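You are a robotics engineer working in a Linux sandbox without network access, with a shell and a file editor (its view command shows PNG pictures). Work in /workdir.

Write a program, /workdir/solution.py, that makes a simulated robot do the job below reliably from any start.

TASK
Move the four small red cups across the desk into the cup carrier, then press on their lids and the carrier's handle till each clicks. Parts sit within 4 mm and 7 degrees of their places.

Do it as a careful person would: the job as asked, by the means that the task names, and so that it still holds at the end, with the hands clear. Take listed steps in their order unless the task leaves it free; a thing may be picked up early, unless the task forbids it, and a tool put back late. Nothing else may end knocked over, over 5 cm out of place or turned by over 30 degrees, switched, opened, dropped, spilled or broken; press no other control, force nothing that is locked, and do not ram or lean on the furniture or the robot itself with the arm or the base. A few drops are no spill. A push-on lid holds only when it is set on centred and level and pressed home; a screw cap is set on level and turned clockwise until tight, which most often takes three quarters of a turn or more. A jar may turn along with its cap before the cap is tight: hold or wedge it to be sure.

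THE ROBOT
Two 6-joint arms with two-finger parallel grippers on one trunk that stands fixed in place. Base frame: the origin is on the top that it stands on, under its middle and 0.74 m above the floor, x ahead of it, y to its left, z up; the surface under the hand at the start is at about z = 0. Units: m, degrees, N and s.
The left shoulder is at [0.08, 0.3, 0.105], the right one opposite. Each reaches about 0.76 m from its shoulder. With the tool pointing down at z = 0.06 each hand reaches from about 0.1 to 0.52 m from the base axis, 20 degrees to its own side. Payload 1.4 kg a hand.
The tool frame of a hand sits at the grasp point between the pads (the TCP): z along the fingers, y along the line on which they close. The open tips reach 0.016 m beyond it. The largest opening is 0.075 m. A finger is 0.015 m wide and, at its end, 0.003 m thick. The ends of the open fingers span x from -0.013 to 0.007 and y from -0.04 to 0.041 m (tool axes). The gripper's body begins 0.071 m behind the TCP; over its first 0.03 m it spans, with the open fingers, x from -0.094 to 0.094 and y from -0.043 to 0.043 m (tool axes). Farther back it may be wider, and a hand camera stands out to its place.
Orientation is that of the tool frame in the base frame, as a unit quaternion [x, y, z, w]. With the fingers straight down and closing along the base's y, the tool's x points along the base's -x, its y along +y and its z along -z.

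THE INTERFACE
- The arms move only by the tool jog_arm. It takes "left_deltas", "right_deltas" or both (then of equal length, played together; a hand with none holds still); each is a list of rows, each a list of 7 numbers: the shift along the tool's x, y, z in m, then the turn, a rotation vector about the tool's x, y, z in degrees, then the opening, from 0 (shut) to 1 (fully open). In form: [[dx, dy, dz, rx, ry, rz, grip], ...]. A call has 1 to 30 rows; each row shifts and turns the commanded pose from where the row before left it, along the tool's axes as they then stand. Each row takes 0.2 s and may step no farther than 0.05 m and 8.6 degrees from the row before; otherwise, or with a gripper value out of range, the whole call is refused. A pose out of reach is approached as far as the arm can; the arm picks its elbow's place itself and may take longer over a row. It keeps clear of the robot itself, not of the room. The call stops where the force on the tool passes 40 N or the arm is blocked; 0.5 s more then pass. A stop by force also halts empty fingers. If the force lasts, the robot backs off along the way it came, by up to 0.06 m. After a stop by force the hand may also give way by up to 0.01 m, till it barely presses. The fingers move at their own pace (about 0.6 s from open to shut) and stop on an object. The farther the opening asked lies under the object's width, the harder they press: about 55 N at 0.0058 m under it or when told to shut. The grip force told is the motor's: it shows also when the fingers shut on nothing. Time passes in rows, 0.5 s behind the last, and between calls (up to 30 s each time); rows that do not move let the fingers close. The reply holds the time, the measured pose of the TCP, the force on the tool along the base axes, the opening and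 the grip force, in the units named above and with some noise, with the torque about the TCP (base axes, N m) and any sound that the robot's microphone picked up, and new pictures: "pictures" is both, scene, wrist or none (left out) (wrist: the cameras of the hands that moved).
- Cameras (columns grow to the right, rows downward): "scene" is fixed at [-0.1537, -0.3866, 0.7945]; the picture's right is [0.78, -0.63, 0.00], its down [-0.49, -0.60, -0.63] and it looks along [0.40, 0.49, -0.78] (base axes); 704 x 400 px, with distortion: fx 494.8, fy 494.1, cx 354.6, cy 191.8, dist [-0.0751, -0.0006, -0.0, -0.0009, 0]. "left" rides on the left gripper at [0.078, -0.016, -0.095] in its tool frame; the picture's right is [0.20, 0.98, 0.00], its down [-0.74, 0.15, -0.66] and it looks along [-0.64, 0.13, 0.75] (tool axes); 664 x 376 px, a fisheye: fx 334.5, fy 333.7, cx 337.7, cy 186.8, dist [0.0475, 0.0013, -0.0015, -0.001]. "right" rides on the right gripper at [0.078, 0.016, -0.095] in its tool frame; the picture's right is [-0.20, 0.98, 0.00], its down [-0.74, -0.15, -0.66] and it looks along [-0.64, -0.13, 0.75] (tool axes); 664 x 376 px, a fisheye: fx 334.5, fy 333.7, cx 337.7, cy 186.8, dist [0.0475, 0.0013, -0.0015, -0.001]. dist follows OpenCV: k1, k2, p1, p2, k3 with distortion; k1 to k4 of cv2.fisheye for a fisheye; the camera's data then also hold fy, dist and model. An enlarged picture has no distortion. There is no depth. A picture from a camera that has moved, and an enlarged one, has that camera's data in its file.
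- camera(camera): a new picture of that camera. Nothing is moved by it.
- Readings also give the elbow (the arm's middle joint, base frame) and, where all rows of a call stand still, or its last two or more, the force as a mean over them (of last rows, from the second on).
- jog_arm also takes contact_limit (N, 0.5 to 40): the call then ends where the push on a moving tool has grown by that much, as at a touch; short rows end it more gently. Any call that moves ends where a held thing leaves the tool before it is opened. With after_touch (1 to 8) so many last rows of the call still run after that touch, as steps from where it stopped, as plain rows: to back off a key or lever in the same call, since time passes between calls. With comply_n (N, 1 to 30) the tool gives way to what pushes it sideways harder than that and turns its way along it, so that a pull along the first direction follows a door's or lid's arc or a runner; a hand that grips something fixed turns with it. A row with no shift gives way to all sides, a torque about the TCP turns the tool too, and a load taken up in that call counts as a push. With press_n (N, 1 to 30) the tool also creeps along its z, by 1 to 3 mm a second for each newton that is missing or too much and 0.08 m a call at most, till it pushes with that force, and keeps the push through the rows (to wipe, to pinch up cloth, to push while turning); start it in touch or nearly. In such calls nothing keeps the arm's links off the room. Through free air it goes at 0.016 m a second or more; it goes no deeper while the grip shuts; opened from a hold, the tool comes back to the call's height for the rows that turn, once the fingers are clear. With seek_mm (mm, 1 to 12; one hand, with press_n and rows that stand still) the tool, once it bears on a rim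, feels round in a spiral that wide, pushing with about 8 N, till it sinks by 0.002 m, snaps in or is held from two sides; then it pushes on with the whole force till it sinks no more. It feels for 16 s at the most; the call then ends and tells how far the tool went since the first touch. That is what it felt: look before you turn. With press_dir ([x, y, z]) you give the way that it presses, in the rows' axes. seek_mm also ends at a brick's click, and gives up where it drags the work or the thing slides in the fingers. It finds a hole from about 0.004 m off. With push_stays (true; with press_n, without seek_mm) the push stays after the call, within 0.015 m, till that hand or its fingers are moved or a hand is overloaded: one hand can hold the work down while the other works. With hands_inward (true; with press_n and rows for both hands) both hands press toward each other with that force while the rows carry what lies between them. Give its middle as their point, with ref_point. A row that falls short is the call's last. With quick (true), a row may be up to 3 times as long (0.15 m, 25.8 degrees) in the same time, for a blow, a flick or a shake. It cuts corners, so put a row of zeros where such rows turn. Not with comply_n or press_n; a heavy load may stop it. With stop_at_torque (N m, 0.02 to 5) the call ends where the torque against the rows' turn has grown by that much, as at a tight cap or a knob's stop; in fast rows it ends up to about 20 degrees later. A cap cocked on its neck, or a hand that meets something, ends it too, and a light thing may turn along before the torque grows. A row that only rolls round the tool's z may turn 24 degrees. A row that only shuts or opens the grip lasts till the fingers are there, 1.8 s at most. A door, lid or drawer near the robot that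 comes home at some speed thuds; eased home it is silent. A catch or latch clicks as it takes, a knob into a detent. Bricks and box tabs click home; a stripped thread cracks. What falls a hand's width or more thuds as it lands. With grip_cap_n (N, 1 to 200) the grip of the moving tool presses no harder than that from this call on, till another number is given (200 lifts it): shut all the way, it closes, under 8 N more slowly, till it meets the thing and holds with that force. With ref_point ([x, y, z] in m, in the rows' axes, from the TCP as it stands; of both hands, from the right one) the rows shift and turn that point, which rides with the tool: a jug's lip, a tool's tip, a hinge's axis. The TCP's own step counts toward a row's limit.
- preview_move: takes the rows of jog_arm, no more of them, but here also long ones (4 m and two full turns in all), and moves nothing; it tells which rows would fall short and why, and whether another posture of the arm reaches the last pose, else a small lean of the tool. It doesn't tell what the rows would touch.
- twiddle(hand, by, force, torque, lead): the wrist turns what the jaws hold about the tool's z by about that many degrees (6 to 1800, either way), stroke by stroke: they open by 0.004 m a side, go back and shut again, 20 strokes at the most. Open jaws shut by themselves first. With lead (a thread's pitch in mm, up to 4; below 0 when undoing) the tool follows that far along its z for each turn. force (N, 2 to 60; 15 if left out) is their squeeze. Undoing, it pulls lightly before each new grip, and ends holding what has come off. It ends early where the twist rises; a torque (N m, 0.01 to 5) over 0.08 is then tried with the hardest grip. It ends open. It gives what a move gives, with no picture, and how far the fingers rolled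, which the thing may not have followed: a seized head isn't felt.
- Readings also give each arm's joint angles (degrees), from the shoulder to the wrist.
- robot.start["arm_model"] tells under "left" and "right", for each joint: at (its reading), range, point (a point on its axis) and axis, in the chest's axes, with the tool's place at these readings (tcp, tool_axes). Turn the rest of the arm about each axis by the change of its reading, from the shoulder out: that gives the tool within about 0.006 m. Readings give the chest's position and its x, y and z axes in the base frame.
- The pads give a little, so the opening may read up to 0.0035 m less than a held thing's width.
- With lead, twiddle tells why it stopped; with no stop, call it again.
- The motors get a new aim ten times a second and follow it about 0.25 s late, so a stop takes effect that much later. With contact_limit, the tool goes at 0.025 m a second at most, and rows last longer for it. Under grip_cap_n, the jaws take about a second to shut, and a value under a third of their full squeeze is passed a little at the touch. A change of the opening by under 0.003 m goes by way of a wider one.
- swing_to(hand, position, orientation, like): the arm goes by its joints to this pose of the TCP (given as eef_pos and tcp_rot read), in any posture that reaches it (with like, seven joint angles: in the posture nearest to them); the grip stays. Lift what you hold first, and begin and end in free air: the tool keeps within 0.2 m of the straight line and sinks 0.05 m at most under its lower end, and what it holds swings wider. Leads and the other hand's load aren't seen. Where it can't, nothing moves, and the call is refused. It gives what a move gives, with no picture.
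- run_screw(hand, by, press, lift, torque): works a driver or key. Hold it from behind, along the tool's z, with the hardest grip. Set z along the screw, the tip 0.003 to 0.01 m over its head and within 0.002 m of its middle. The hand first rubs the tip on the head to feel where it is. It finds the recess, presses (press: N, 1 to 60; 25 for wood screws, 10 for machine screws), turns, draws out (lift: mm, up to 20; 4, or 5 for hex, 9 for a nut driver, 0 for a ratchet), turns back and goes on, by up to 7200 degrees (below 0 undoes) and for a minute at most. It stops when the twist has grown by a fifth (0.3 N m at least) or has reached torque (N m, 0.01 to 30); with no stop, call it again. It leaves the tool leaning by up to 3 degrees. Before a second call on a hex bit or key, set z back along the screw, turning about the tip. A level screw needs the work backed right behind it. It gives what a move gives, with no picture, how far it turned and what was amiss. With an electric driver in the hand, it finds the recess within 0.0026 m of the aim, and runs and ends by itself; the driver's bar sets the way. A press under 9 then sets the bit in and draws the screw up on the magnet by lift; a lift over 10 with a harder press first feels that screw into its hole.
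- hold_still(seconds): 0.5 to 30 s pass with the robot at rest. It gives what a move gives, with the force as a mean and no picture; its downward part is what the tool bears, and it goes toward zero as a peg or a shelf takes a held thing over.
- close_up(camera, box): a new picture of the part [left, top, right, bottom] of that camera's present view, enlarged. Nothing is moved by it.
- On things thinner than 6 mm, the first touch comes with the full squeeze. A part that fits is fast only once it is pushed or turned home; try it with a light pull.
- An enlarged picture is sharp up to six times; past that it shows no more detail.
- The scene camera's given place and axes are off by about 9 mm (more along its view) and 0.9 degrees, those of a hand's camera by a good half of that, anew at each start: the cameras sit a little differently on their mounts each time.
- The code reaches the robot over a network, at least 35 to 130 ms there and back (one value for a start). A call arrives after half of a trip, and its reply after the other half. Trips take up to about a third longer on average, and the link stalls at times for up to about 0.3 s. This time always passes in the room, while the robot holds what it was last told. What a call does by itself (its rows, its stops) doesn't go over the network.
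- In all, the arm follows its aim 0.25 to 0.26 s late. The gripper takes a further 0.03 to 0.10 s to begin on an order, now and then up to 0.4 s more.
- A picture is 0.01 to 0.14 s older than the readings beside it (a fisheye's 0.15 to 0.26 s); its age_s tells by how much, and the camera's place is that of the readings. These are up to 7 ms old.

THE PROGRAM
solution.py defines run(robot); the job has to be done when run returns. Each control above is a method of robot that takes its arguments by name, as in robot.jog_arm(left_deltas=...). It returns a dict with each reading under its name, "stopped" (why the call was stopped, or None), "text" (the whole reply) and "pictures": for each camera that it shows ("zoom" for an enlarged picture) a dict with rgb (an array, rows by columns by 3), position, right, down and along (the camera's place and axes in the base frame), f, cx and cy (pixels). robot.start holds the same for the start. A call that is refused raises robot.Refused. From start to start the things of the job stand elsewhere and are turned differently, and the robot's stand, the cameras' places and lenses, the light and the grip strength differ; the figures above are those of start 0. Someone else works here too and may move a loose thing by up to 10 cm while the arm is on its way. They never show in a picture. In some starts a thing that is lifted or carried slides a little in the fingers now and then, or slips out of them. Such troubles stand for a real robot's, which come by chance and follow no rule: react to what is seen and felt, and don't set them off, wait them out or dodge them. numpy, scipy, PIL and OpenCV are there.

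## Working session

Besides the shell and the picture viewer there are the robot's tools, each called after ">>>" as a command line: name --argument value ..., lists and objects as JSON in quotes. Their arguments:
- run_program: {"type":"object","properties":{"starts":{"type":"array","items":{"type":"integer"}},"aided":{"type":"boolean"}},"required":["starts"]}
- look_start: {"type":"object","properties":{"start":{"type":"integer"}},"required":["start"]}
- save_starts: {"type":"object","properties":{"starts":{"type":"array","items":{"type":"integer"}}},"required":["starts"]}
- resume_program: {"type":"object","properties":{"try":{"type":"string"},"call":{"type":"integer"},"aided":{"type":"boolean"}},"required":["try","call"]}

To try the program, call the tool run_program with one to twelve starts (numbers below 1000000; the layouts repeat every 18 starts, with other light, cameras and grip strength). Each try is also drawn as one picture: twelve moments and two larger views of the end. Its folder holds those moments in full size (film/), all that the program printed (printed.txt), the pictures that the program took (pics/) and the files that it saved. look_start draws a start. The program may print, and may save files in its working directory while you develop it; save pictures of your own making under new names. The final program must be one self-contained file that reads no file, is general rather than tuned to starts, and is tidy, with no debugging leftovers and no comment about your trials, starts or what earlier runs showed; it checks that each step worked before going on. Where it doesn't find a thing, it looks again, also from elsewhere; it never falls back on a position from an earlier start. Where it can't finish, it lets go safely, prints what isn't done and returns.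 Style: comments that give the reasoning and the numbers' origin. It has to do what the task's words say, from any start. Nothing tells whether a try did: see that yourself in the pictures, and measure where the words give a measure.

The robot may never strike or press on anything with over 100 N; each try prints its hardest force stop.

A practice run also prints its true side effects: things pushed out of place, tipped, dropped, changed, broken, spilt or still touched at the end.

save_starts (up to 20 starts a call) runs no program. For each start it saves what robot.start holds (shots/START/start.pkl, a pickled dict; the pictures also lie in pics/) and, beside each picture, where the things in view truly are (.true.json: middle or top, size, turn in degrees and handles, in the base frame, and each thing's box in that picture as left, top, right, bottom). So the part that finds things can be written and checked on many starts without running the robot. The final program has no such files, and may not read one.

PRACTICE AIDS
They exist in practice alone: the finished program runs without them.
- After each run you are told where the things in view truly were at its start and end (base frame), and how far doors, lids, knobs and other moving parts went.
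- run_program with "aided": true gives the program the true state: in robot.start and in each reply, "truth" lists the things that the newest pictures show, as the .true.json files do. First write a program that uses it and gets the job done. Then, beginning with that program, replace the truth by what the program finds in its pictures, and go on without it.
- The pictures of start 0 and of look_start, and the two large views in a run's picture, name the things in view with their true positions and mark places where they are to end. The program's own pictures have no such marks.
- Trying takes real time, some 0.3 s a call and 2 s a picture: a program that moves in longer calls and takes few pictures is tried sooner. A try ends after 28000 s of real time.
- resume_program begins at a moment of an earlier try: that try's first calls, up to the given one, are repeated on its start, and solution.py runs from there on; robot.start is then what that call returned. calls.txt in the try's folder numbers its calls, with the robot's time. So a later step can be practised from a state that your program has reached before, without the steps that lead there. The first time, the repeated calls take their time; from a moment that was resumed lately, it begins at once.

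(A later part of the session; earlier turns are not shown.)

```bash
cd /workdir; ls; ls dev runs shots | head -100; cat dev/base.py; cat dev/camcls.py; cat dev/kin.py
```

```text
dev
pics
runs
shots
solution.py
start0
dev:
a.png
b.png
base.py
camcls.py
e2.py
e3.py
e4.py
e5.py
f1.py
f2.py
f3.py
f4.py
f5.py
f6.py
f7.py
f8.py
f9.py
kin.py
m0.png
m1.png
m2.png
mont.py
r1.py
r2.py
sheet.py
vis.py

runs:
002_start1
003_start13
004_start13
005_start13
006_start13
007_start10
008_start10

shots:
0
1
10
11
12
13
14
15
16
17
2
3
4
5
6
7
8
9
import numpy as np, pickle, cv2
from scipy.spatial.transform import Rotation as Rot
LOG=[]; _f=open('log.txt','w')
def P(*a):
    print(*[np.round(x,4).tolist() if isinstance(x,np.ndarray) else x for x in a],file=_f,flush=True)
def toolR(az,pitch,roll=0):
    return (Rot.from_euler('z',az,degrees=True)*Rot.from_euler('y',180-pitch,degrees=True)*Rot.from_euler('z',roll,degrees=True)).as_matrix()
class Arm:
    def __init__(s,robot,side):
        s.robot=robot; s.side=side; s.read(robot.start); s.cp,s.cR=s.p.copy(),s.R.copy(); s.grip=min(1,s.gap/0.075)
        s.base=np.array([0.06,0.3 if side=='left' else -0.3])
    def read(s,r):
        s.p=np.array(r[s.side+'_eef_pos']); s.R=Rot.from_quat(r[s.side+'_tcp_rot']).as_matrix(); s.gap=r[s.side+'_finger_gap']
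        s.q=np.array(r[s.side+'_joint angles']); s.F=np.array(r[s.side+'_contact_force']); s.r=r
    def radial(s,p,pitch,roll=0):
        return toolR(np.degrees(np.arctan2(p[1]-s.base[1],p[0]-s.base[0])),pitch,roll)
    def jog(s,rows,**k):
        r=s.robot.jog_arm(**{s.side+'_deltas':[list(map(float,x)) for x in rows]},**k); s.read(r); LOG.append(('jog',s.side,rows,k,r,s.cp.copy(),s.cR.copy()))
        snd=[l for l in r['text'].split('\n') if not l.startswith(('left_','right_','chest','time','left joints','right joints'))]
        P(len(LOG),s.side,r['time'],'cmd',s.cp,'err',(s.p-s.cp)*1000,'F',s.F,'gap',s.gap,r[s.side+'_gripper_force'],r['stopped'],snd)
        return r
    def go(s,p,R=None,grip=None,step=0.03,rest=1,**k):
        p=np.array(p,float); R=s.cR if R is None else R
        if grip is not None: s.grip=grip
        rv=Rot.from_matrix(s.cR.T@R).as_rotvec(); n=int(max(1,np.ceil(np.linalg.norm(p-s.cp)/step),np.ceil(np.degrees(np.linalg.norm(rv))/6)))
        rows=[]; Rc=s.cR
        for i in range(n):
            rows.append(list(Rc.T@(p-s.cp)/n)+list(np.degrees(rv)/n)+[s.grip]); Rc=Rc@Rot.from_rotvec(rv/n).as_matrix()
        rows+=[[0]*6+[s.grip]]*rest
        s.cp,s.cR=p,R
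        for i in range(0,len(rows),30):
            r=s.jog(rows[i:i+30],**k)
            if r['stopped'] or 'out of reach' in r['text']: s.cp,s.cR=s.p.copy(),s.R.copy(); break
        return r
    def to(s,p,pitch,roll=0,**k): return s.go(p,s.radial(p,pitch,roll),**k)
def cam(robot,name,box=None):
    r=robot.camera(camera=name) if box is None else robot.close_up(camera=name,box=[int(b) for b in box])
    LOG.append(('cam',name,box,None,r)); P(len(LOG),'cam',name,box)
    return list(r['pictures'].values())[0]
def save(): pickle.dump(LOG,open('log.pkl','wb'))
def rv(v): return Rot.from_rotvec(v).as_matrix()
class Cam:
    def __init__(s,pic):
        s.pic=pic; s.rgb=pic['rgb']; s.p=np.array(pic['position'],float)
        s.R=Rot.from_matrix(np.array([pic['right'],pic['down'],pic['along']]).T).as_matrix()
        s.f=np.array([pic['f'],pic.get('fy',pic['f'])]); s.c=np.array([pic['cx'],pic['cy']]); s.model=pic.get('model'); s.k=pic.get('dist')
    def pix(s,X):
        x=X[...,:2]/np.maximum(X[...,2:],1e-6); r=np.linalg.norm(x,axis=-1,keepdims=True)+1e-12
        if s.model=='fisheye':
            t=np.arctan(r); k=s.k; x=x/r*t*(1+k[0]*t**2+k[1]*t**4+k[2]*t**6+k[3]*t**8)
        elif s.model=='radial':
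            k=s.k; a,b=x[...,:1],x[...,1:]
            x=x*(1+k[0]*r**2+k[1]*r**4+k[4]*r**6)+np.concatenate([2*k[2]*a*b+k[3]*(r*r+2*a*a),k[2]*(r*r+2*b*b)+2*k[3]*a*b],-1)
        return x*s.f+s.c
    def proj(s,X): return s.pix((X-s.p)@s.R)
    def ray(s,uv):
        uv=np.asarray(uv,float).reshape(-1,1,2); K=np.array([[s.f[0],0,s.c[0]],[0,s.f[1],s.c[1]],[0,0,1]])
        if s.model=='fisheye': x=cv2.fisheye.undistortPoints(uv,K,np.array(s.k,float))
        else: x=cv2.undistortPoints(uv,K,np.array(s.k,float) if s.model else None)
        x=np.c_[x.reshape(-1,2),np.ones(len(x))]; return (x/np.linalg.norm(x,axis=1,keepdims=True))@s.R.T
    def onz(s,uv,z):
        d=s.ray(uv); return s.p+d*((z-s.p[2])/d[:,2:])
import numpy as np, pickle
from scipy.spatial.transform import Rotation as Rot
class Kin:
    def __init__(s, model, chest):
        k=[0,1,3,4,5,6]; s.k=k
        s.at=np.radians(np.array(model['at'])[k]); s.rng=np.radians(np.array(model['range'])[k])
        s.pt=np.array(model['point'])[k]+chest; s.ax=np.array(model['axis'])[k]; s.ax/=np.linalg.norm(s.ax,axis=1)[:,None]
        s.tcp=np.array(model['tcp'])+chest; s.R0=Rot.from_matrix(np.array(model['tool_axes']).T).as_matrix()
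    def fk(s,q,jac=False):
        R=np.eye(3); t=np.zeros(3); A=[];P=[]
        for i in range(6):
            A.append(R@s.ax[i]); P.append(R@s.pt[i]+t)
            r=Rot.from_rotvec(s.ax[i]*(q[i]-s.at[i])).as_matrix()
            t=t+R@(s.pt[i]-r@s.pt[i]); R=R@r
        p=R@s.tcp+t; R=R@s.R0
        if not jac: return p,R
        A=np.array(A);P=np.array(P)
        return p,R,np.vstack([np.cross(A,p-P).T,A.T])
    def ik(s,p,R,q=None):
        q=s.at.copy() if q is None else q.copy()
        for _ in range(60):
            pp,RR,J=s.fk(q,True)
            e=np.r_[p-pp,Rot.from_matrix(R@RR.T).as_rotvec()]
            if np.abs(e).max()<1e-6: break
            d=np.linalg.solve(J.T@J+1e-5*np.eye(6),J.T@e)
            q=q+d/max(1,np.abs(d).max()/0.3)
        return q,np.abs(e).max()
def toolR(az,pitch,roll=0):
    return (Rot.from_euler('z',az,degrees=True)*Rot.from_euler('y',180-pitch,degrees=True)*Rot.from_euler('z',roll,degrees=True)).as_matrix()
if __name__=='__main__':
    d=pickle.load(open('shots/0/start.pkl','rb'))
    K=Kin(d['arm_model']['left'],np.array(d['chest position']))
    print(toolR(0,20).round(2))
    for z in [0.02,0.075,0.095,0.12,0.15,0.18,0.22]:
        out=[]
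        for pitch in [-10,0,10,15,20,25,30,40]:
            ok=[];q=None
            for r in np.arange(0.04,0.7,0.01):
                q,e=K.ik(np.array([0.06+r,0.3,z]),toolR(0,pitch))
                if e<1e-4 and (q>K.rng[:,0]+0.03).all() and (q<K.rng[:,1]-0.03).all(): ok.append(r)
            out.append(f'{pitch}:{min(ok):.2f}-{max(ok):.2f}' if ok else f'{pitch}:none')
        print(z,out)
```

```bash
cd /workdir; cat dev/vis.py; cat dev/f5.py; cat dev/f6.py; cat dev/r2.py
```

```text
import numpy as np, cv2, pickle
from scipy.spatial.transform import Rotation as Rot
from scipy.ndimage import map_coordinates
def rv(v): return Rot.from_rotvec(v).as_matrix()
class Cam:
    def __init__(s,pic):
        s.pic=pic; s.rgb=pic['rgb']; s.p=np.array(pic['position'],float)
        s.R=Rot.from_matrix(np.array([pic['right'],pic['down'],pic['along']]).T).as_matrix()
        s.f=np.array([pic['f'],pic.get('fy',pic['f'])]); s.c=np.array([pic['cx'],pic['cy']]); s.model=pic.get('model'); s.k=pic.get('dist')
    def pix(s,X):
        x=X[...,:2]/np.maximum(X[...,2:],1e-6); r=np.linalg.norm(x,axis=-1,keepdims=True)+1e-12
        if s.model=='fisheye':
            t=np.arctan(r); k=s.k; x=x/r*t*(1+k[0]*t**2+k[1]*t**4+k[2]*t**6+k[3]*t**8)
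        elif s.model=='radial':
            k=s.k; a,b=x[...,:1],x[...,1:]
            x=x*(1+k[0]*r**2+k[1]*r**4+k[4]*r**6)+np.concatenate([2*k[2]*a*b+k[3]*(r*r+2*a*a),k[2]*(r*r+2*b*b)+2*k[3]*a*b],-1)
        return x*s.f+s.c
    def proj(s,X): return s.pix((X-s.p)@s.R)
    def ray(s,uv):
        uv=np.asarray(uv,float).reshape(-1,1,2); K=np.array([[s.f[0],0,s.c[0]],[0,s.f[1],s.c[1]],[0,0,1]])
        if s.model=='fisheye': x=cv2.fisheye.undistortPoints(uv,K,np.array(s.k,float))
        else: x=cv2.undistortPoints(uv,K,np.array(s.k,float) if s.model else None)
        x=np.c_[x.reshape(-1,2),np.ones(len(x))]; return (x/np.linalg.norm(x,axis=1,keepdims=True))@s.R.T
    def onz(s,uv,z):
        d=s.ray(uv); return s.p+d*((z-s.p[2])/d[:,2:])
def circle(c,r,n=60):
    a=np.linspace(0,2*np.pi,n,endpoint=False); o=np.c_[np.cos(a),np.sin(a),0*a]
    return np.array(c)+r*o, np.c_[-o[:,1],o[:,0],0*a]
def edges(img,u,n,W):
    t=np.arange(-W-1,W+1.01,0.5); tg=np.c_[-n[:,1],n[:,0]]
    prof=0
    for o in (-1,0,1):
        xy=u[:,None]+t[None,:,None]*n[:,None]+o*tg[:,None]
        prof=prof+cv2.remap(img,xy[...,0].astype(np.float32),xy[...,1].astype(np.float32),cv2.INTER_LINEAR,borderMode=cv2.BORDER_REPLICATE)/3
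    g=prof[:,2:]-prof[:,:-2]; g=np.linalg.norm(g,axis=2) if g.ndim==3 else np.abs(g); t=t[1:-1]
    w=g*np.exp(-0.5*(t/W)**2)
    pk=(g[:,1:-1]>=g[:,:-2])&(g[:,1:-1]>g[:,2:]); i=np.argmax(w[:,1:-1]*pk,1)+1; j=np.arange(len(u))
    a,b,c=g[j,i-1],g[j,i],g[j,i+1]
    return t[i]+0.25*(a-c)/np.minimum(a-2*b+c,-1e-9), b*pk[j,i-1]
def fit(cam,fn,x0,sig,Ws=(12,8,5,3,2,2),mask=None,thr=0.02,img=None):
    """fn(x)->(pts,tangents) in camera frame"""
    if img is None: img=np.log(cv2.GaussianBlur(cam.rgb.astype(np.float32),(0,0),0.8)+20)
    x=np.array(x0,float); sig=np.array(sig,float); H,Wd=img.shape[:2]
    for W in Ws:
        X,T=fn(x); u=cam.pix(X); tg=cam.pix(X+1e-4*T)-u; tg/=np.linalg.norm(tg,axis=1,keepdims=True)+1e-12; n=np.c_[tg[:,1],-tg[:,0]]
        ok=(u[:,0]>3)&(u[:,0]<Wd-4)&(u[:,1]>3)&(u[:,1]<H-4)
        if mask is not None: ok&=~mask[np.clip(u[:,1],0,H-1).astype(int),np.clip(u[:,0],0,Wd-1).astype(int)]
        d,s=edges(img,u,n,W); ok&=s>thr; m=u+d[:,None]*n
        for it in range(4):
            r=((cam.pix(fn(x)[0])-m)*n).sum(1)
            J=np.array([((cam.pix(fn(x+np.eye(len(x))[k]*sig[k]*1e-3)[0])-m)*n).sum(1)-r for k in range(len(x))]).T*1e3
            w=ok/(1+(r/(0.25*W))**2)**2
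            A=J.T@(J*w[:,None])+np.eye(len(x)); x=x-sig*np.linalg.solve(A,J.T@(w*r)+(x-x0)/sig)
    return x,dict(u=cam.pix(fn(x)[0]),m=m,ok=ok,r=r,w=w,sd=sig*np.sqrt(np.diag(np.linalg.inv(A))))
def draw(cam,info,name=None,k=2):
    im=cv2.resize(cv2.cvtColor(cam.rgb,cv2.COLOR_RGB2BGR),None,fx=k,fy=k,interpolation=cv2.INTER_CUBIC)
    im=(255*(im/255.)**0.6).astype(np.uint8)
    for u,w in zip(info['u'],info['w']):
        if np.abs(u).max()<1e4: cv2.circle(im,tuple(int(v) for v in ((u+0.5)*k-0.5)*8),8,(0,255,0) if w>0.3 else (0,0,255),-1,cv2.LINE_AA,3)
    if name: cv2.imwrite(name,im)
    return im
def carrier(pitch,hr,cr,sl,sw,half=0.082):
    P=[];T=[]
    for k in range(4):
        Rz=rv([0,0,k*np.pi/2]); p,t=circle([pitch,pitch,0],hr,40); P.append(p@Rz.T);T.append(t@Rz.T)
        s=np.linspace(-1,1,20)*(half-cr); P.append(np.c_[s*0+half,s,0*s]@Rz.T); T.append(np.tile([0,1.,0],(20,1))@Rz.T)
        p,t=circle([half-cr,half-cr,0],cr,24); P.append(p[1:6]@Rz.T);T.append(t[1:6]@Rz.T)
        a,b,n=(sw,sl,6) if k%2==0 else (sl,sw,2)
        s=np.linspace(-.75,.75,n)*b*(1 if n>2 else .4); P.append(np.c_[s*0+a,s,0*s]@Rz.T); T.append(np.tile([0,1.,0],(n,1))@Rz.T)
    return np.vstack(P),np.vstack(T)
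def loadpics(run):
    out={}
    for i,e in enumerate(pickle.load(open(run+'/log.pkl','rb'))):
        for k,p in e[4].get('pictures',{}).items(): out[i+1]=p
    return out
def png(f):
    import json
    d=json.load(open(f[:-4]+'.json')); d['rgb']=cv2.imread(f)[...,::-1].copy(); return d
from vis import *
from scipy.optimize import least_squares
np.set_printoptions(precision=1,suppress=True,linewidth=170)
# finger outline: rear edge of the inner face (x(z)), outer front edge (t(z)), tip
ZS=np.array([16,13,8,0,-10,-20,-30,-40])/1e3
def finger(par,gap):
    xr=par[:8]; t=par[8:16]; xf=par[16]; y0=par[17]
    P=[];T=[]
    for s in (-1,1):
        a=np.c_[xr,s*(gap/2+y0+0*ZS),ZS]; b=np.c_[xf+0*ZS,s*(gap/2+t),ZS]
        for line in (a,b):
            for i in range(6):
                for f in ((0.5,) if i==0 else (0.17,0.5,0.83)):
                    P.append(line[i]+f*(line[i+1]-line[i])); T.append(line[i+1]-line[i])
        for f in (0.3,0.7):
            c=np.array([xf,s*(gap/2+y0),ZS[0]]); P.append(c+f*(b[0]-c)); T.append(b[0]-c)
    T=np.array(T); return np.array(P),T/np.linalg.norm(T,axis=1,keepdims=True)
par0=np.r_[-5,-8,-12,-19,-30,-42,-60,-90, 2.5,3,4,6,9.5,15,22,28, 4,0]/1e3
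data=[]
for s in range(18):
    d=pickle.load(open(f'../shots/{s}/start.pkl','rb'))
    for side in ('left','right'):
        cam=Cam(d['pictures'][side]); p=np.array(d[side+'_eef_pos']); R=Rot.from_quat(d[side+'_tcp_rot']).as_matrix()
        data.append([cam,(cam.p-p)@R,R.T@cam.R,d[side+'_finger_gap'],None,side])
def tocam(P,D,x): return (P-D[1]-x[:3])@(rv(x[3:])@D[2])
par=par0.copy()
for rnd in range(4):
    obs=[]
    for D in data:
        cam=D[0]; P,T=finger(par,D[3]); img=cv2.GaussianBlur(cam.rgb.astype(np.float32),(0,0),0.8)/100
        fn=lambda x:(tocam(P,D,x),T@(rv(x[3:])@D[2]))
        best=None
        for x0 in ([D[4]] if rnd>1 else [np.r_[a,b,0,0,0,0] for a in (-.007,0,.007) for b in (-.007,0,.007)]):
            x,i=fit(cam,fn,x0,[.005]*3+[.005]*3,Ws=(15,10,8,5,4),img=img,thr=0.05)
            x,i=fit(cam,lambda y:fn(y),x,[.005]*3+[.005]*3,Ws=(4,),img=img,thr=0.05)
            if best is None or i['w'].sum()>best[0]: best=(i['w'].sum(),x,i)
        D[4]=best[1]; i=best[2]; u=cam.pix(tocam(P,D,D[4])); tg=cam.pix(tocam(P+1e-4*T,D,D[4]))-u; tg/=np.linalg.norm(tg,axis=1,keepdims=True)
        obs.append((i['m'],np.c_[tg[:,1],-tg[:,0]],i['ok'],i))
    def res(v):
        P,_=finger(v[:18],0.0751); out=[(v[:18]-par0)/0.005,[v[17]/0.0003]]
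        for k,(D,o) in enumerate(zip(data,obs)):
            x=v[18+6*k:24+6*k]; r=((D[0].pix(tocam(P,D,x))-o[0])*o[1]).sum(1)*o[2]
            out+=[np.arctan(r)/1.0,x[:3]/0.003,x[3:]/0.005]
        return np.concatenate(out)
    v=least_squares(res,np.r_[par,np.concatenate([D[4] for D in data])],x_scale=1e-3,max_nfev=8).x
    par=v[:18]
    for k,D in enumerate(data): D[4]=v[18+6*k:24+6*k]
    print(par*1e3,[int(o[3]['w'].sum()) for o in obs])
X=np.array([D[4] for D in data]); print(X[:,:3].mean(0)*1e3,X[:,:3].std(0)*1e3,np.abs(X[:,:3]).max(0)*1e3,np.degrees(X[:,3:].std(0)))
for side in ('left','right'):
    print(side,np.mean([D[1] for D in data if D[5]==side],0)*1e4,np.mean([Rot.from_matrix(D[2]).as_rotvec() for D in data if D[5]==side],0)*1e4)
cv2.imwrite('a.png',np.vstack([np.hstack([draw(data[k][0],obs[k][3],k=3)[300:900,450:1600] for k in (j,)]) for j in (12,13)]))
from vis import *
from scipy.optimize import least_squares
np.set_printoptions(precision=2,suppress=True,linewidth=170)
pics=loadpics('../runs/006_start13')
def ring(eye,R,z,a,n=90):
    P,T=circle([0,0,z],R,n); m=np.cross(T,P-eye); m/=np.linalg.norm(m,axis=1,keepdims=True)
    m*=np.sign(((P-[0,0,z])*m).sum(1))[:,None]
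    return P+a*m,T
def cross_r(eye,P,z):
    return np.linalg.norm((eye+(P-eye)*((z-eye[2])/(P[:,2:]-eye[2])))[:,:2],axis=1)
def lid(eye,s):
    rings=[(s[0]-0.0005,0.0005,0.0005),(s[1],s[2],0.002),(s[3],s[4],0.002)]
    P=[];T=[];V=[]
    for i,r in enumerate(rings):
        p,t=ring(eye,*r); v=np.ones(len(p),bool)
        for j,o in enumerate(rings):
            if j!=i: v&=cross_r(eye,p,o[1])>o[0]+o[2]+0.0008
        P.append(p);T.append(t);V.append(v)
    return np.vstack(P),np.vstack(T),np.concatenate(V)
def cup(eye,s):
    p,t=ring(eye,s[0],0.076-s[1],s[1]); p2,t2=ring(eye,s[0],0.076-s[1],-s[1]); near=(p2[:,:2]@eye[:2]>0.3*0.028*np.linalg.norm(eye[:2]))
    P=[p,p2];T=[t,t2];V=[np.ones(len(p),bool),near]
    k=(s[2]-s[3])/0.074; rho=np.linalg.norm(eye[:2]); f0=np.arctan2(eye[1],eye[0]); d=np.arccos((s[3]+k*eye[2])/rho); z=np.linspace(0.006,0.062,20)
    for f in (f0+d,f0-d):
        e=np.array([np.cos(f),np.sin(f),0]); P.append((s[3]+k*z)[:,None]*e+z[:,None]*[0,0,1]); T.append(np.tile(k*e+[0,0,1],(20,1))); V.append(np.ones(20,bool))
    p,t=circle([0,0,0],s[4],60); P.append(p);T.append(t);V.append(p[:,:2]@eye[:2]>0.6*s[4]*rho)
    return np.vstack(P),np.vstack(T),np.concatenate(V)
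def calib(model,s0,ssig,items,out):
    xs=[];cams=[]
    for pic,C,uv,zc in items:
        cam=Cam(pic); cams.append(cam); C=np.array(C); d=cam.ray(np.array(uv)*(1.66 if cam.rgb.shape[0]==664 else 1))[0]; X=cam.p+d*np.linalg.norm(C+[0,0,zc]-cam.p); xs.append(np.r_[X-[0,0,zc],0,0])
    s=np.array(s0)
    def pts(cam,x,s):
        R=rv([x[3],x[4],0]); P,T,V=model((cam.p-x[:3])@R,s); return (P@R.T+x[:3]-cam.p)@cam.R,T@R.T@cam.R,V
    for rnd in range(5):
        obs=[]
        for k,cam in enumerate(cams):
            V=pts(cam,xs[k],s)[2]; img=cv2.GaussianBlur(cam.rgb.astype(np.float32),(0,0),0.8)/100
            xs[k],i=fit(cam,lambda x:[a[V] for a in pts(cam,x,s)[:2]],xs[k],[.02]*3+[.05]*2,Ws=(30,25,15,10,6,4) if rnd==0 else (5,3),img=img,thr=0.025)
            X,T,_=pts(cam,xs[k],s); tg=(cam.pix(X+1e-4*T)-cam.pix(X))[V]; tg/=np.linalg.norm(tg,axis=1,keepdims=True); obs.append((V,i,np.c_[tg[:,1],-tg[:,0]]))
        n=len(s)
        def res(v):
            o=[(v[:n]-s0)/ssig]
            for k,(V,i,nn) in enumerate(obs):
                x=v[n+5*k:n+5*k+5]; o+=[np.arctan(((cams[k].pix(pts(cams[k],x,v[:n])[0][V])-i['m'])*nn).sum(1)*i['ok']*2),x[3:]/0.03]
            return np.concatenate(o)
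        v=least_squares(res,np.r_[s,np.concatenate(xs)],x_scale=1e-3,max_nfev=10).x; s=v[:n]; xs=list(v[n:].reshape(-1,5))
    print(s*1e3)
    for x,o in zip(xs,obs): print('  ',x[:3]*1e3,np.degrees(x[3:]),np.sqrt(np.average(o[1]['r']**2,weights=o[1]['w'])).round(2),int(o[1]['w'].sum()),len(o[1]['w']))
    return [cv2.resize(draw(c,o[1]) if c.rgb.shape[1]==664 else draw(c,o[1])[:794,out:out+794],(480,480),interpolation=cv2.INTER_AREA) for c,o in zip(cams,obs)]
Z=lambda n:png(f'../runs/006_start13/pics/{n}_zoom.png')
S=lambda n:png(f'../runs/003_start13/pics/{n}_zoom.png')
a=calib(lid,np.array([31,28.5,4.5,23,13])/1e3,np.array([1e-6,1e-3,1e-3,1e-3,1e-3]),[(Z('004'),[.34,-.1,.01],(192,192),.007),(Z('008'),[.34,-.1,.01],(182,188),.007),(Z('017'),[.338,-.1,.092],(183,170),.007),(S('004'),[.34,-.1,.01],(390,112),.007),(S('004'),[.225,-.103,.01],(214,275),.007)],200)
b=calib(cup,np.array([27.2,1.2,26.5,19.5,19.5])/1e3,np.array([1e-3,1e-3,1e-3,1e-3,1e-3]),[(Z('023'),[.388,.192,.01],(220,255),.075),(S('005'),[.388,.192,.01],(481,131),.075),(S('005'),[.195,.21,.01],(220,260),.075),(S('002'),[.195,.21,.01],(88,40),.075)],200)
cv2.imwrite('a.png',np.vstack([np.hstack(a[:3]),np.hstack([a[3],b[0],b[2]])]))
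from kin import *
import json
d=pickle.load(open('../shots/0/start.pkl','rb'))
K={s:Kin(d['arm_model'][s],np.array(d['chest position'])) for s in ('left','right')}
def hand(gap,side):
    P=[]
    for z,xr,t in [(16,-7,2.5),(8,-14,4),(0,-21,5),(-10,-27,7),(-20,-36,13),(-30,-55,22),(-37,-75,26),(-43,-94,28),(-60,-94,28)]:
        for x in np.linspace(xr,6.5,int((6.5-xr)/12)+2):
            for y in (0,t): P+=[[x,gap/2+y,z],[x,-gap/2-y,z]]
    P+=[[x,y,-60] for x in np.linspace(-94,6,9) for y in np.linspace(-45,45,7)]
    cy=-16 if side=='left' else 16
    P+=[[x,cy+y,z] for x,z in ((82,-84),(96,-98),(70,-98)) for y in (-11,11)]+[[x,cy/2,-102] for x in (10,30,50)]
    P+=[[-44+35*np.cos(a),35*np.sin(a),z] for a in np.arange(8)*np.pi/4 for z in (-80,-110,-150,-190)]
    return np.array(P)/1e3
def clear(X,obs,car):
    dd=np.linalg.norm(X[:,None,:2]-obs[:,:2],axis=2)-obs[:,2]; dz=X[:,2:]-obs[:,3]
    c=np.where((dd>0)&(dz>0),np.hypot(dd,dz),np.maximum(dd,dz)).min()
    lf=(car[0]+0.21+X[:,2]*0.47-X[:,0])*0.9; sd=np.abs(X[:,1]-car[1]-0.015)-0.21
    return min(c,np.maximum(lf,sd).min())
for s in range(18):
    T={}
    for c in ['scene','left','right']:
        for t in json.load(open(f'../shots/{s}/pics/000_{c}.true.json'))['things']: T[(t['name'],tuple(t['centre']))]=t
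    g=lambda n:[np.array(t['centre']) for t in T.values() if t['name']==n]
    h=g('carrier handle')[0]; car=np.array([round(h[0]-0.14,2)+0.005 if s==16 else h[0]-0.14,h[1]])
    fixed=[[h[0],h[1]+y,0.006,0.13] for y in np.linspace(-.03,.03,7)]+[[0,0,0.055,1]]+[[car[0]+a,car[1]+b,0.045,0.047] for a in (-.043,0,.043) for b in (-.043,0,.043)]
    inc=[[car[0]+a,car[1]+b,0.031,0.102] for a in (-.043,.043) for b in (-.043,.043)]
    for kind,things,r,top,z,arms in (('cup',g('small red cup'),.029,.086,.08,['left']),('lid',g('small black lid'),.031,.026,.027,['left','right'])):
        o=[]
        for i,t in enumerate(things):
            obs=np.array(fixed+[[*u[:2],r,top] for j,u in enumerate(things) if j!=i]+(inc if kind=='lid' else []))
            st=''
            for side in arms:
                H=hand(75,side); b=np.array([.06,.3 if side=='left' else -.3]); az=np.degrees(np.arctan2(*(t[:2]-b)[::-1])); p=np.r_[t[:2],z-(0.01 if t[2]<0.01 else 0)]; C=[]
                for pitch in ((10,) if kind=='cup' and 0 else (0,10,15,20,25)):
                    for roll in range(-105,106,15):
                        R=toolR(az+roll,pitch); c=min(clear(p+H@R.T+[0,0,up],obs,car) for up in (0,0.03))
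                        C.append((min(c,0.015)*1e3-abs(roll)/30-abs(pitch-10)/5,c,pitch,roll,R))
                for sc,c,pitch,roll,R in sorted(C,key=lambda a:-a[0])[:40]:
                    q,e=K[side].ik(p+[0,0,.03],R)
                    if e<1e-4 and (q>K[side].rng[:,0]+.05).all() and (q<K[side].rng[:,1]-.05).all(): st+=f'{side[0]}{c*1e3:.0f}/p{pitch}r{roll} '; break
                else: st+=side[0]+'- '
            o.append(st)
        print(s,kind,' | '.join(o))
```

View /workdir/start0/pics/000_scene.png

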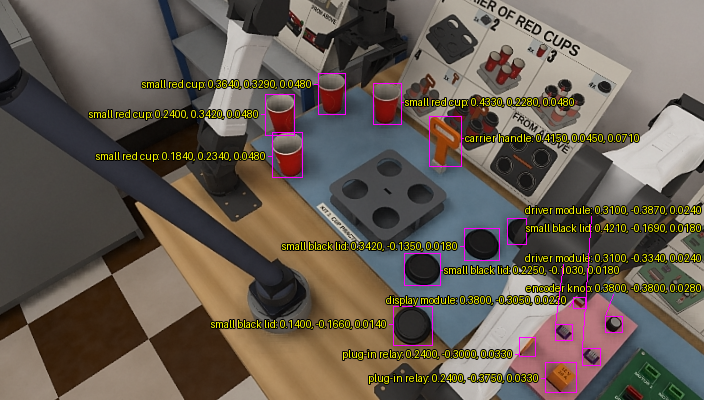

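```bash
cd /workdir; cat dev/sheet.py; cat dev/e4.py; cat dev/e5.py; ls runs/*/pics | head -150; cat runs/006_start13/log.txt | cut -c1-260 | head -60
```

```text
import sys,cv2,numpy as np
# usage: sheet.py out cols scale files...
out,cols,sc=sys.argv[1],int(sys.argv[2]),float(sys.argv[3])
ims=[]
for f in sys.argv[4:]:
    im=cv2.imread(f); h,w=im.shape[:2]; s=min(704/w,400/h)*sc
    im=cv2.resize(im,None,fx=s,fy=s,interpolation=cv2.INTER_AREA)
    c=np.zeros((int(400*sc)+1,int(704*sc)+1,3),np.uint8); c[:im.shape[0],:im.shape[1]]=im
    cv2.putText(c,f.split('/')[-1][:-4],(4,14),0,0.5,(0,255,255),1); ims.append(c)
while len(ims)%cols: ims.append(np.zeros_like(ims[0]))
cv2.imwrite(out,np.vstack([np.hstack(ims[i:i+cols]) for i in range(0,len(ims),cols)]))
def sweep(A):
    az=np.arctan2(A.cp[1]-A.base[1],A.cp[0]-A.base[0]); e=[np.array([np.cos(az),np.sin(az),0]),np.array([-np.sin(az),np.cos(az),0]),np.array([0,0,-1.])]
    for d in e:
        for s in (1,-1):
            for i in range(6): A.go(A.cp+d*s*0.0025,rest=1,pictures='wrist')
def run(robot):
  try:
    L=Arm(robot,'left'); R=Arm(robot,'right')
    L.to([0.36,0.3,0.17],15)
    L.to([0.28,0.04,0.16],10); L.to([0.28,0.04,0.115],10,pictures='wrist'); sweep(L)
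    L.to([0.28,0.04,0.17],15); L.to([0.3,0.3,0.17],15)
    R.to([0.28,0.05,0.15],25);R.to([0.28,0.05,0.13],25,pictures='wrist'); sweep(R)
  finally: save()
def run(robot):
  try:
    L=Arm(robot,'left'); R=Arm(robot,'right')
    L.to([0.36,0.3,0.17],15); L.to([0.25,0.25,0.22],30); L.to([0.15,0.15,0.24],42)
    R.to([0.33,-0.25,0.15],5)
    p=np.array([0.29,-0.09,0.11])
    R.to(p,0)
    c=Cam(cam(robot,'left')); d=p-c.p; az=np.degrees(np.arctan2(d[1],d[0]))
    for yaw,g in [(az+90,1),(az+180,1),(az,1),(az,0)]:
        R.go(p,toolR(yaw,0),grip=g,rest=3); c=Cam(cam(robot,'left')); u=c.proj(p+[0,0,0.06])
        cam(robot,'left',[u[0]-120,max(0,u[1]-100),u[0]+120,u[1]+100])
  finally: save()
runs/002_start1/pics:
000_left.json
000_left.png
000_right.json
000_right.png
000_scene.json
000_scene.png

runs/003_start13/pics:
000_left.json
000_left.png
000_right.json
000_right.png
000_scene.json
000_scene.png
001_zoom.json
001_zoom.png
002_zoom.json
002_zoom.png
003_zoom.json
003_zoom.png
004_zoom.json
004_zoom.png
005_zoom.json
005_zoom.png
006_zoom.json
006_zoom.png

runs/004_start13/pics:
000_left.json
000_left.png
000_right.json
000_right.png
000_scene.json
000_scene.png

runs/005_start13/pics:
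000_left.json
000_left.png
000_right.json
000_right.png
000_scene.json
000_scene.png
001_zoom.json
001_zoom.png
006_left.json
006_left.png
007_scene.json
007_scene.png
008_zoom.json
008_zoom.png
010_left.json
010_left.png
012_left.json
012_left.png
013_zoom.json
013_zoom.png
016_left.json
016_left.png
017_zoom.json
017_zoom.png
019_left.json
019_left.png
020_zoom.json
020_zoom.png
023_left.json
023_left.png
026_left.json
026_left.png
029_right.json
029_right.png
031_right.json
031_right.png
034_right.json
034_right.png
035_scene.json
035_scene.png

runs/006_start13/pics:
000_left.json
000_left.png
000_right.json
000_right.png
000_scene.json
000_scene.png
003_right.json
003_right.png
004_zoom.json
004_zoom.png
007_right.json
007_right.png
008_zoom.json
008_zoom.png
011_right.json
011_right.png
014_right.json
014_right.png
016_right.json
016_right.png
017_zoom.json
017_zoom.png
022_left.json
022_left.png
023_zoom.json
023_zoom.png
028_left.json
028_left.png
029_zoom.json
029_zoom.png
032_left.json
032_left.png
033_zoom.json
033_zoom.png
034_scene.json
034_scene.png
037_left.json
037_left.png
038_zoom.json
038_zoom.png
048_left.json
048_left.png

runs/007_start10/pics:
000_left.json
000_left.png
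000_right.json
000_right.png
000_scene.json
000_scene.png
003_left.json
003_left.png
005_left.json
005_left.png
006_left.json
006_left.png
007_left.json
007_left.png
008_left.json
008_left.png
009_left.json
009_left.png
011_left.json
011_left.png
012_left.json
012_left.png
013_left.json
013_left.png
014_left.json
014_left.png
015_left.json
1 right 2.2 cmd [0.34, -0.1, 0.13] err [-4.1, -1.2, 1.1] F [-6.0, -3.3, -3.7] gap 0.0752 0.0 None []
2 right 3.6 cmd [0.34, -0.1, 0.05] err [-0.5, 2.5, 7.0] F [-0.9, 0.2, 1.8] gap 0.0752 0.2 None []
3 cam right None
4 cam right [np.float64(242.02476088226345), np.float64(30.6914006102907), np.float64(416.5578623554841), np.float64(205.2245020835113)]
5 right 5.5 cmd [0.31, -0.14, 0.06] err [-1.7, 1.9, -0.7] F [3.5, 3.7, 2.1] gap 0.0752 0.1 None []
6 cam right None
7 cam right [np.float64(298.26602142629844), np.float64(60.64160343074242), np.float64(444.79371008361153), np.float64(207.16929208805556)]
8 right 7.5 cmd [0.34, -0.1, 0.06] err [-0.4, -0.7, 0.3] F [-5.4, -5.6, -2.5] gap 0.0752 0.1 None []
9 right 8.7 cmd [0.338, -0.1, 0.026] err [1.5, 0.0, 6.3] F [1.4, 0.3, 2.2] gap 0.0752 0.2 None []
10 cam right None
11 right 10.6 cmd [0.338, -0.1, 0.026] err [2.5, 0.1, 6.1] F [-2.9, -2.2, 1.5] gap 0.0592 55.1 None []
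12 cam right None
13 right 12.4 cmd [0.338, -0.1, 0.12] err [0.5, -1.6, -9.9] F [0.9, -0.6, -3.2] gap 0.0592 54.8 None []
14 cam right None
15 cam right [230, 60, 450, 260]
16 left 14.0 cmd [0.36, 0.3, 0.17] err [-1.2, -3.4, -0.4] F [4.3, -1.4, 2.8] gap 0.0752 0.1 None []
17 left 15.6 cmd [0.388, 0.192, 0.16] err [-0.9, -1.4, 0.3] F [-7.4, 2.4, -5.1] gap 0.0752 0.1 None []
18 left 16.8 cmd [0.388, 0.192, 0.11] err [-0.5, -0.8, 5.9] F [-0.5, 0.2, 1.5] gap 0.0752 0.0 None []
19 cam left None
20 cam left [np.float64(241.58558973910388), np.float64(0.6836032733799158), np.float64(440.8385687756296), np.float64(199.9365823099056)]
21 left 18.1 cmd [0.388, 0.192, 0.16] err [1.3, -2.1, -5.7] F [0.7, 0.0, -2.7] gap 0.0752 0.0 None []
22 left 19.9 cmd [0.33, 0.08, 0.16] err [-1.8, 0.3, -1.2] F [-4.3, 4.1, -3.7] gap 0.0752 0.1 None []
23 left 20.9 cmd [0.36, 0.045, 0.1] err [-26.1, 28.0, 48.8] F [-2.6, 2.7, -1.7] gap 0.0752 0.1 None ['left hand out of reach, approached as far as the arm can: row 2 (row 2: the arm would meet the other arm; short by 0.011 m and 4.0 degrees)']
24 cam left None
25 cam left [np.float64(248.11931993645047), np.float64(76.0380863730204), np.float64(443.3773508886309), np.float64(271.2961173252008)]
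26 left 23.3 cmd [0.27, 0.045, 0.12] err [-13.9, 59.5, 43.8] F [2.5, -2.7, 3.7] gap 0.0752 0.0 None []
27 right 25.2 cmd [0.32, -0.06, 0.16] err [1.0, 0.1, -2.0] F [4.4, 3.5, 3.3] gap 0.0592 54.8 None []
28 cam left None
29 cam left [np.float64(237.9382644214685), np.float64(209.00257555303187), np.float64(375.7972058754507), np.float64(346.8615170070141)]
30 cam scene None
31 right 27.5 cmd [0.338, -0.1, 0.12] err [-2.0, 1.9, -0.3] F [-6.0, -3.6, -3.8] gap 0.0592 55.2 None []
32 left 29.1 cmd [0.27, 0.045, 0.11] err [-16.2, 59.1, 44.3] F [3.1, -3.7, 3.5] gap 0.0752 0.1 None []
33 cam left None
34 cam left [np.float64(261.58275737855746), np.float64(137.71800971312416), np.float64(378.11221825077695), np.float64(254.2474705853436)]
35 left 30.8 cmd [0.27, 0.045, 0.14] err [-16.0, 58.3, 43.5] F [-3.2, 4.0, -4.2] gap 0.0752 0.0 None []
36 right 32.2 cmd [0.338, -0.1, 0.03] err [-1.7, 2.3, 6.6] F [-0.3, 0.1, 2.7] gap 0.0592 55.0 None []
37 right 34.0 cmd [0.338, -0.1, 0.03] err [-0.9, 2.9, 6.4] F [0.1, -0.3, 1.6] gap 0.0752 0.1 None []
38 right 35.4 cmd [0.338, -0.1, 0.12] err [-0.1, 2.2, -7.4] F [0.2, 0.0, -1.3] gap 0.0752 0.0 None []
39 right 37.5 cmd [0.3, -0.3, 0.14] err [3.6, 0.9, -1.5] F [4.2, -0.1, 3.9] gap 0.0752 0.1 None []
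40 left 38.9 cmd [0.33, 0.06, 0.18] err [-13.5, 35.5, 44.4] F [-5.4, 2.4, -5.0] gap 0.0752 0.0 None []
41 left 41.5 cmd [0.41, 0.05, 0.17] err [-25.9, 8.1, 46.6] F [-5.4, 6.0, -6.1] gap 0.0448 0.1 None []
42 cam left None
```

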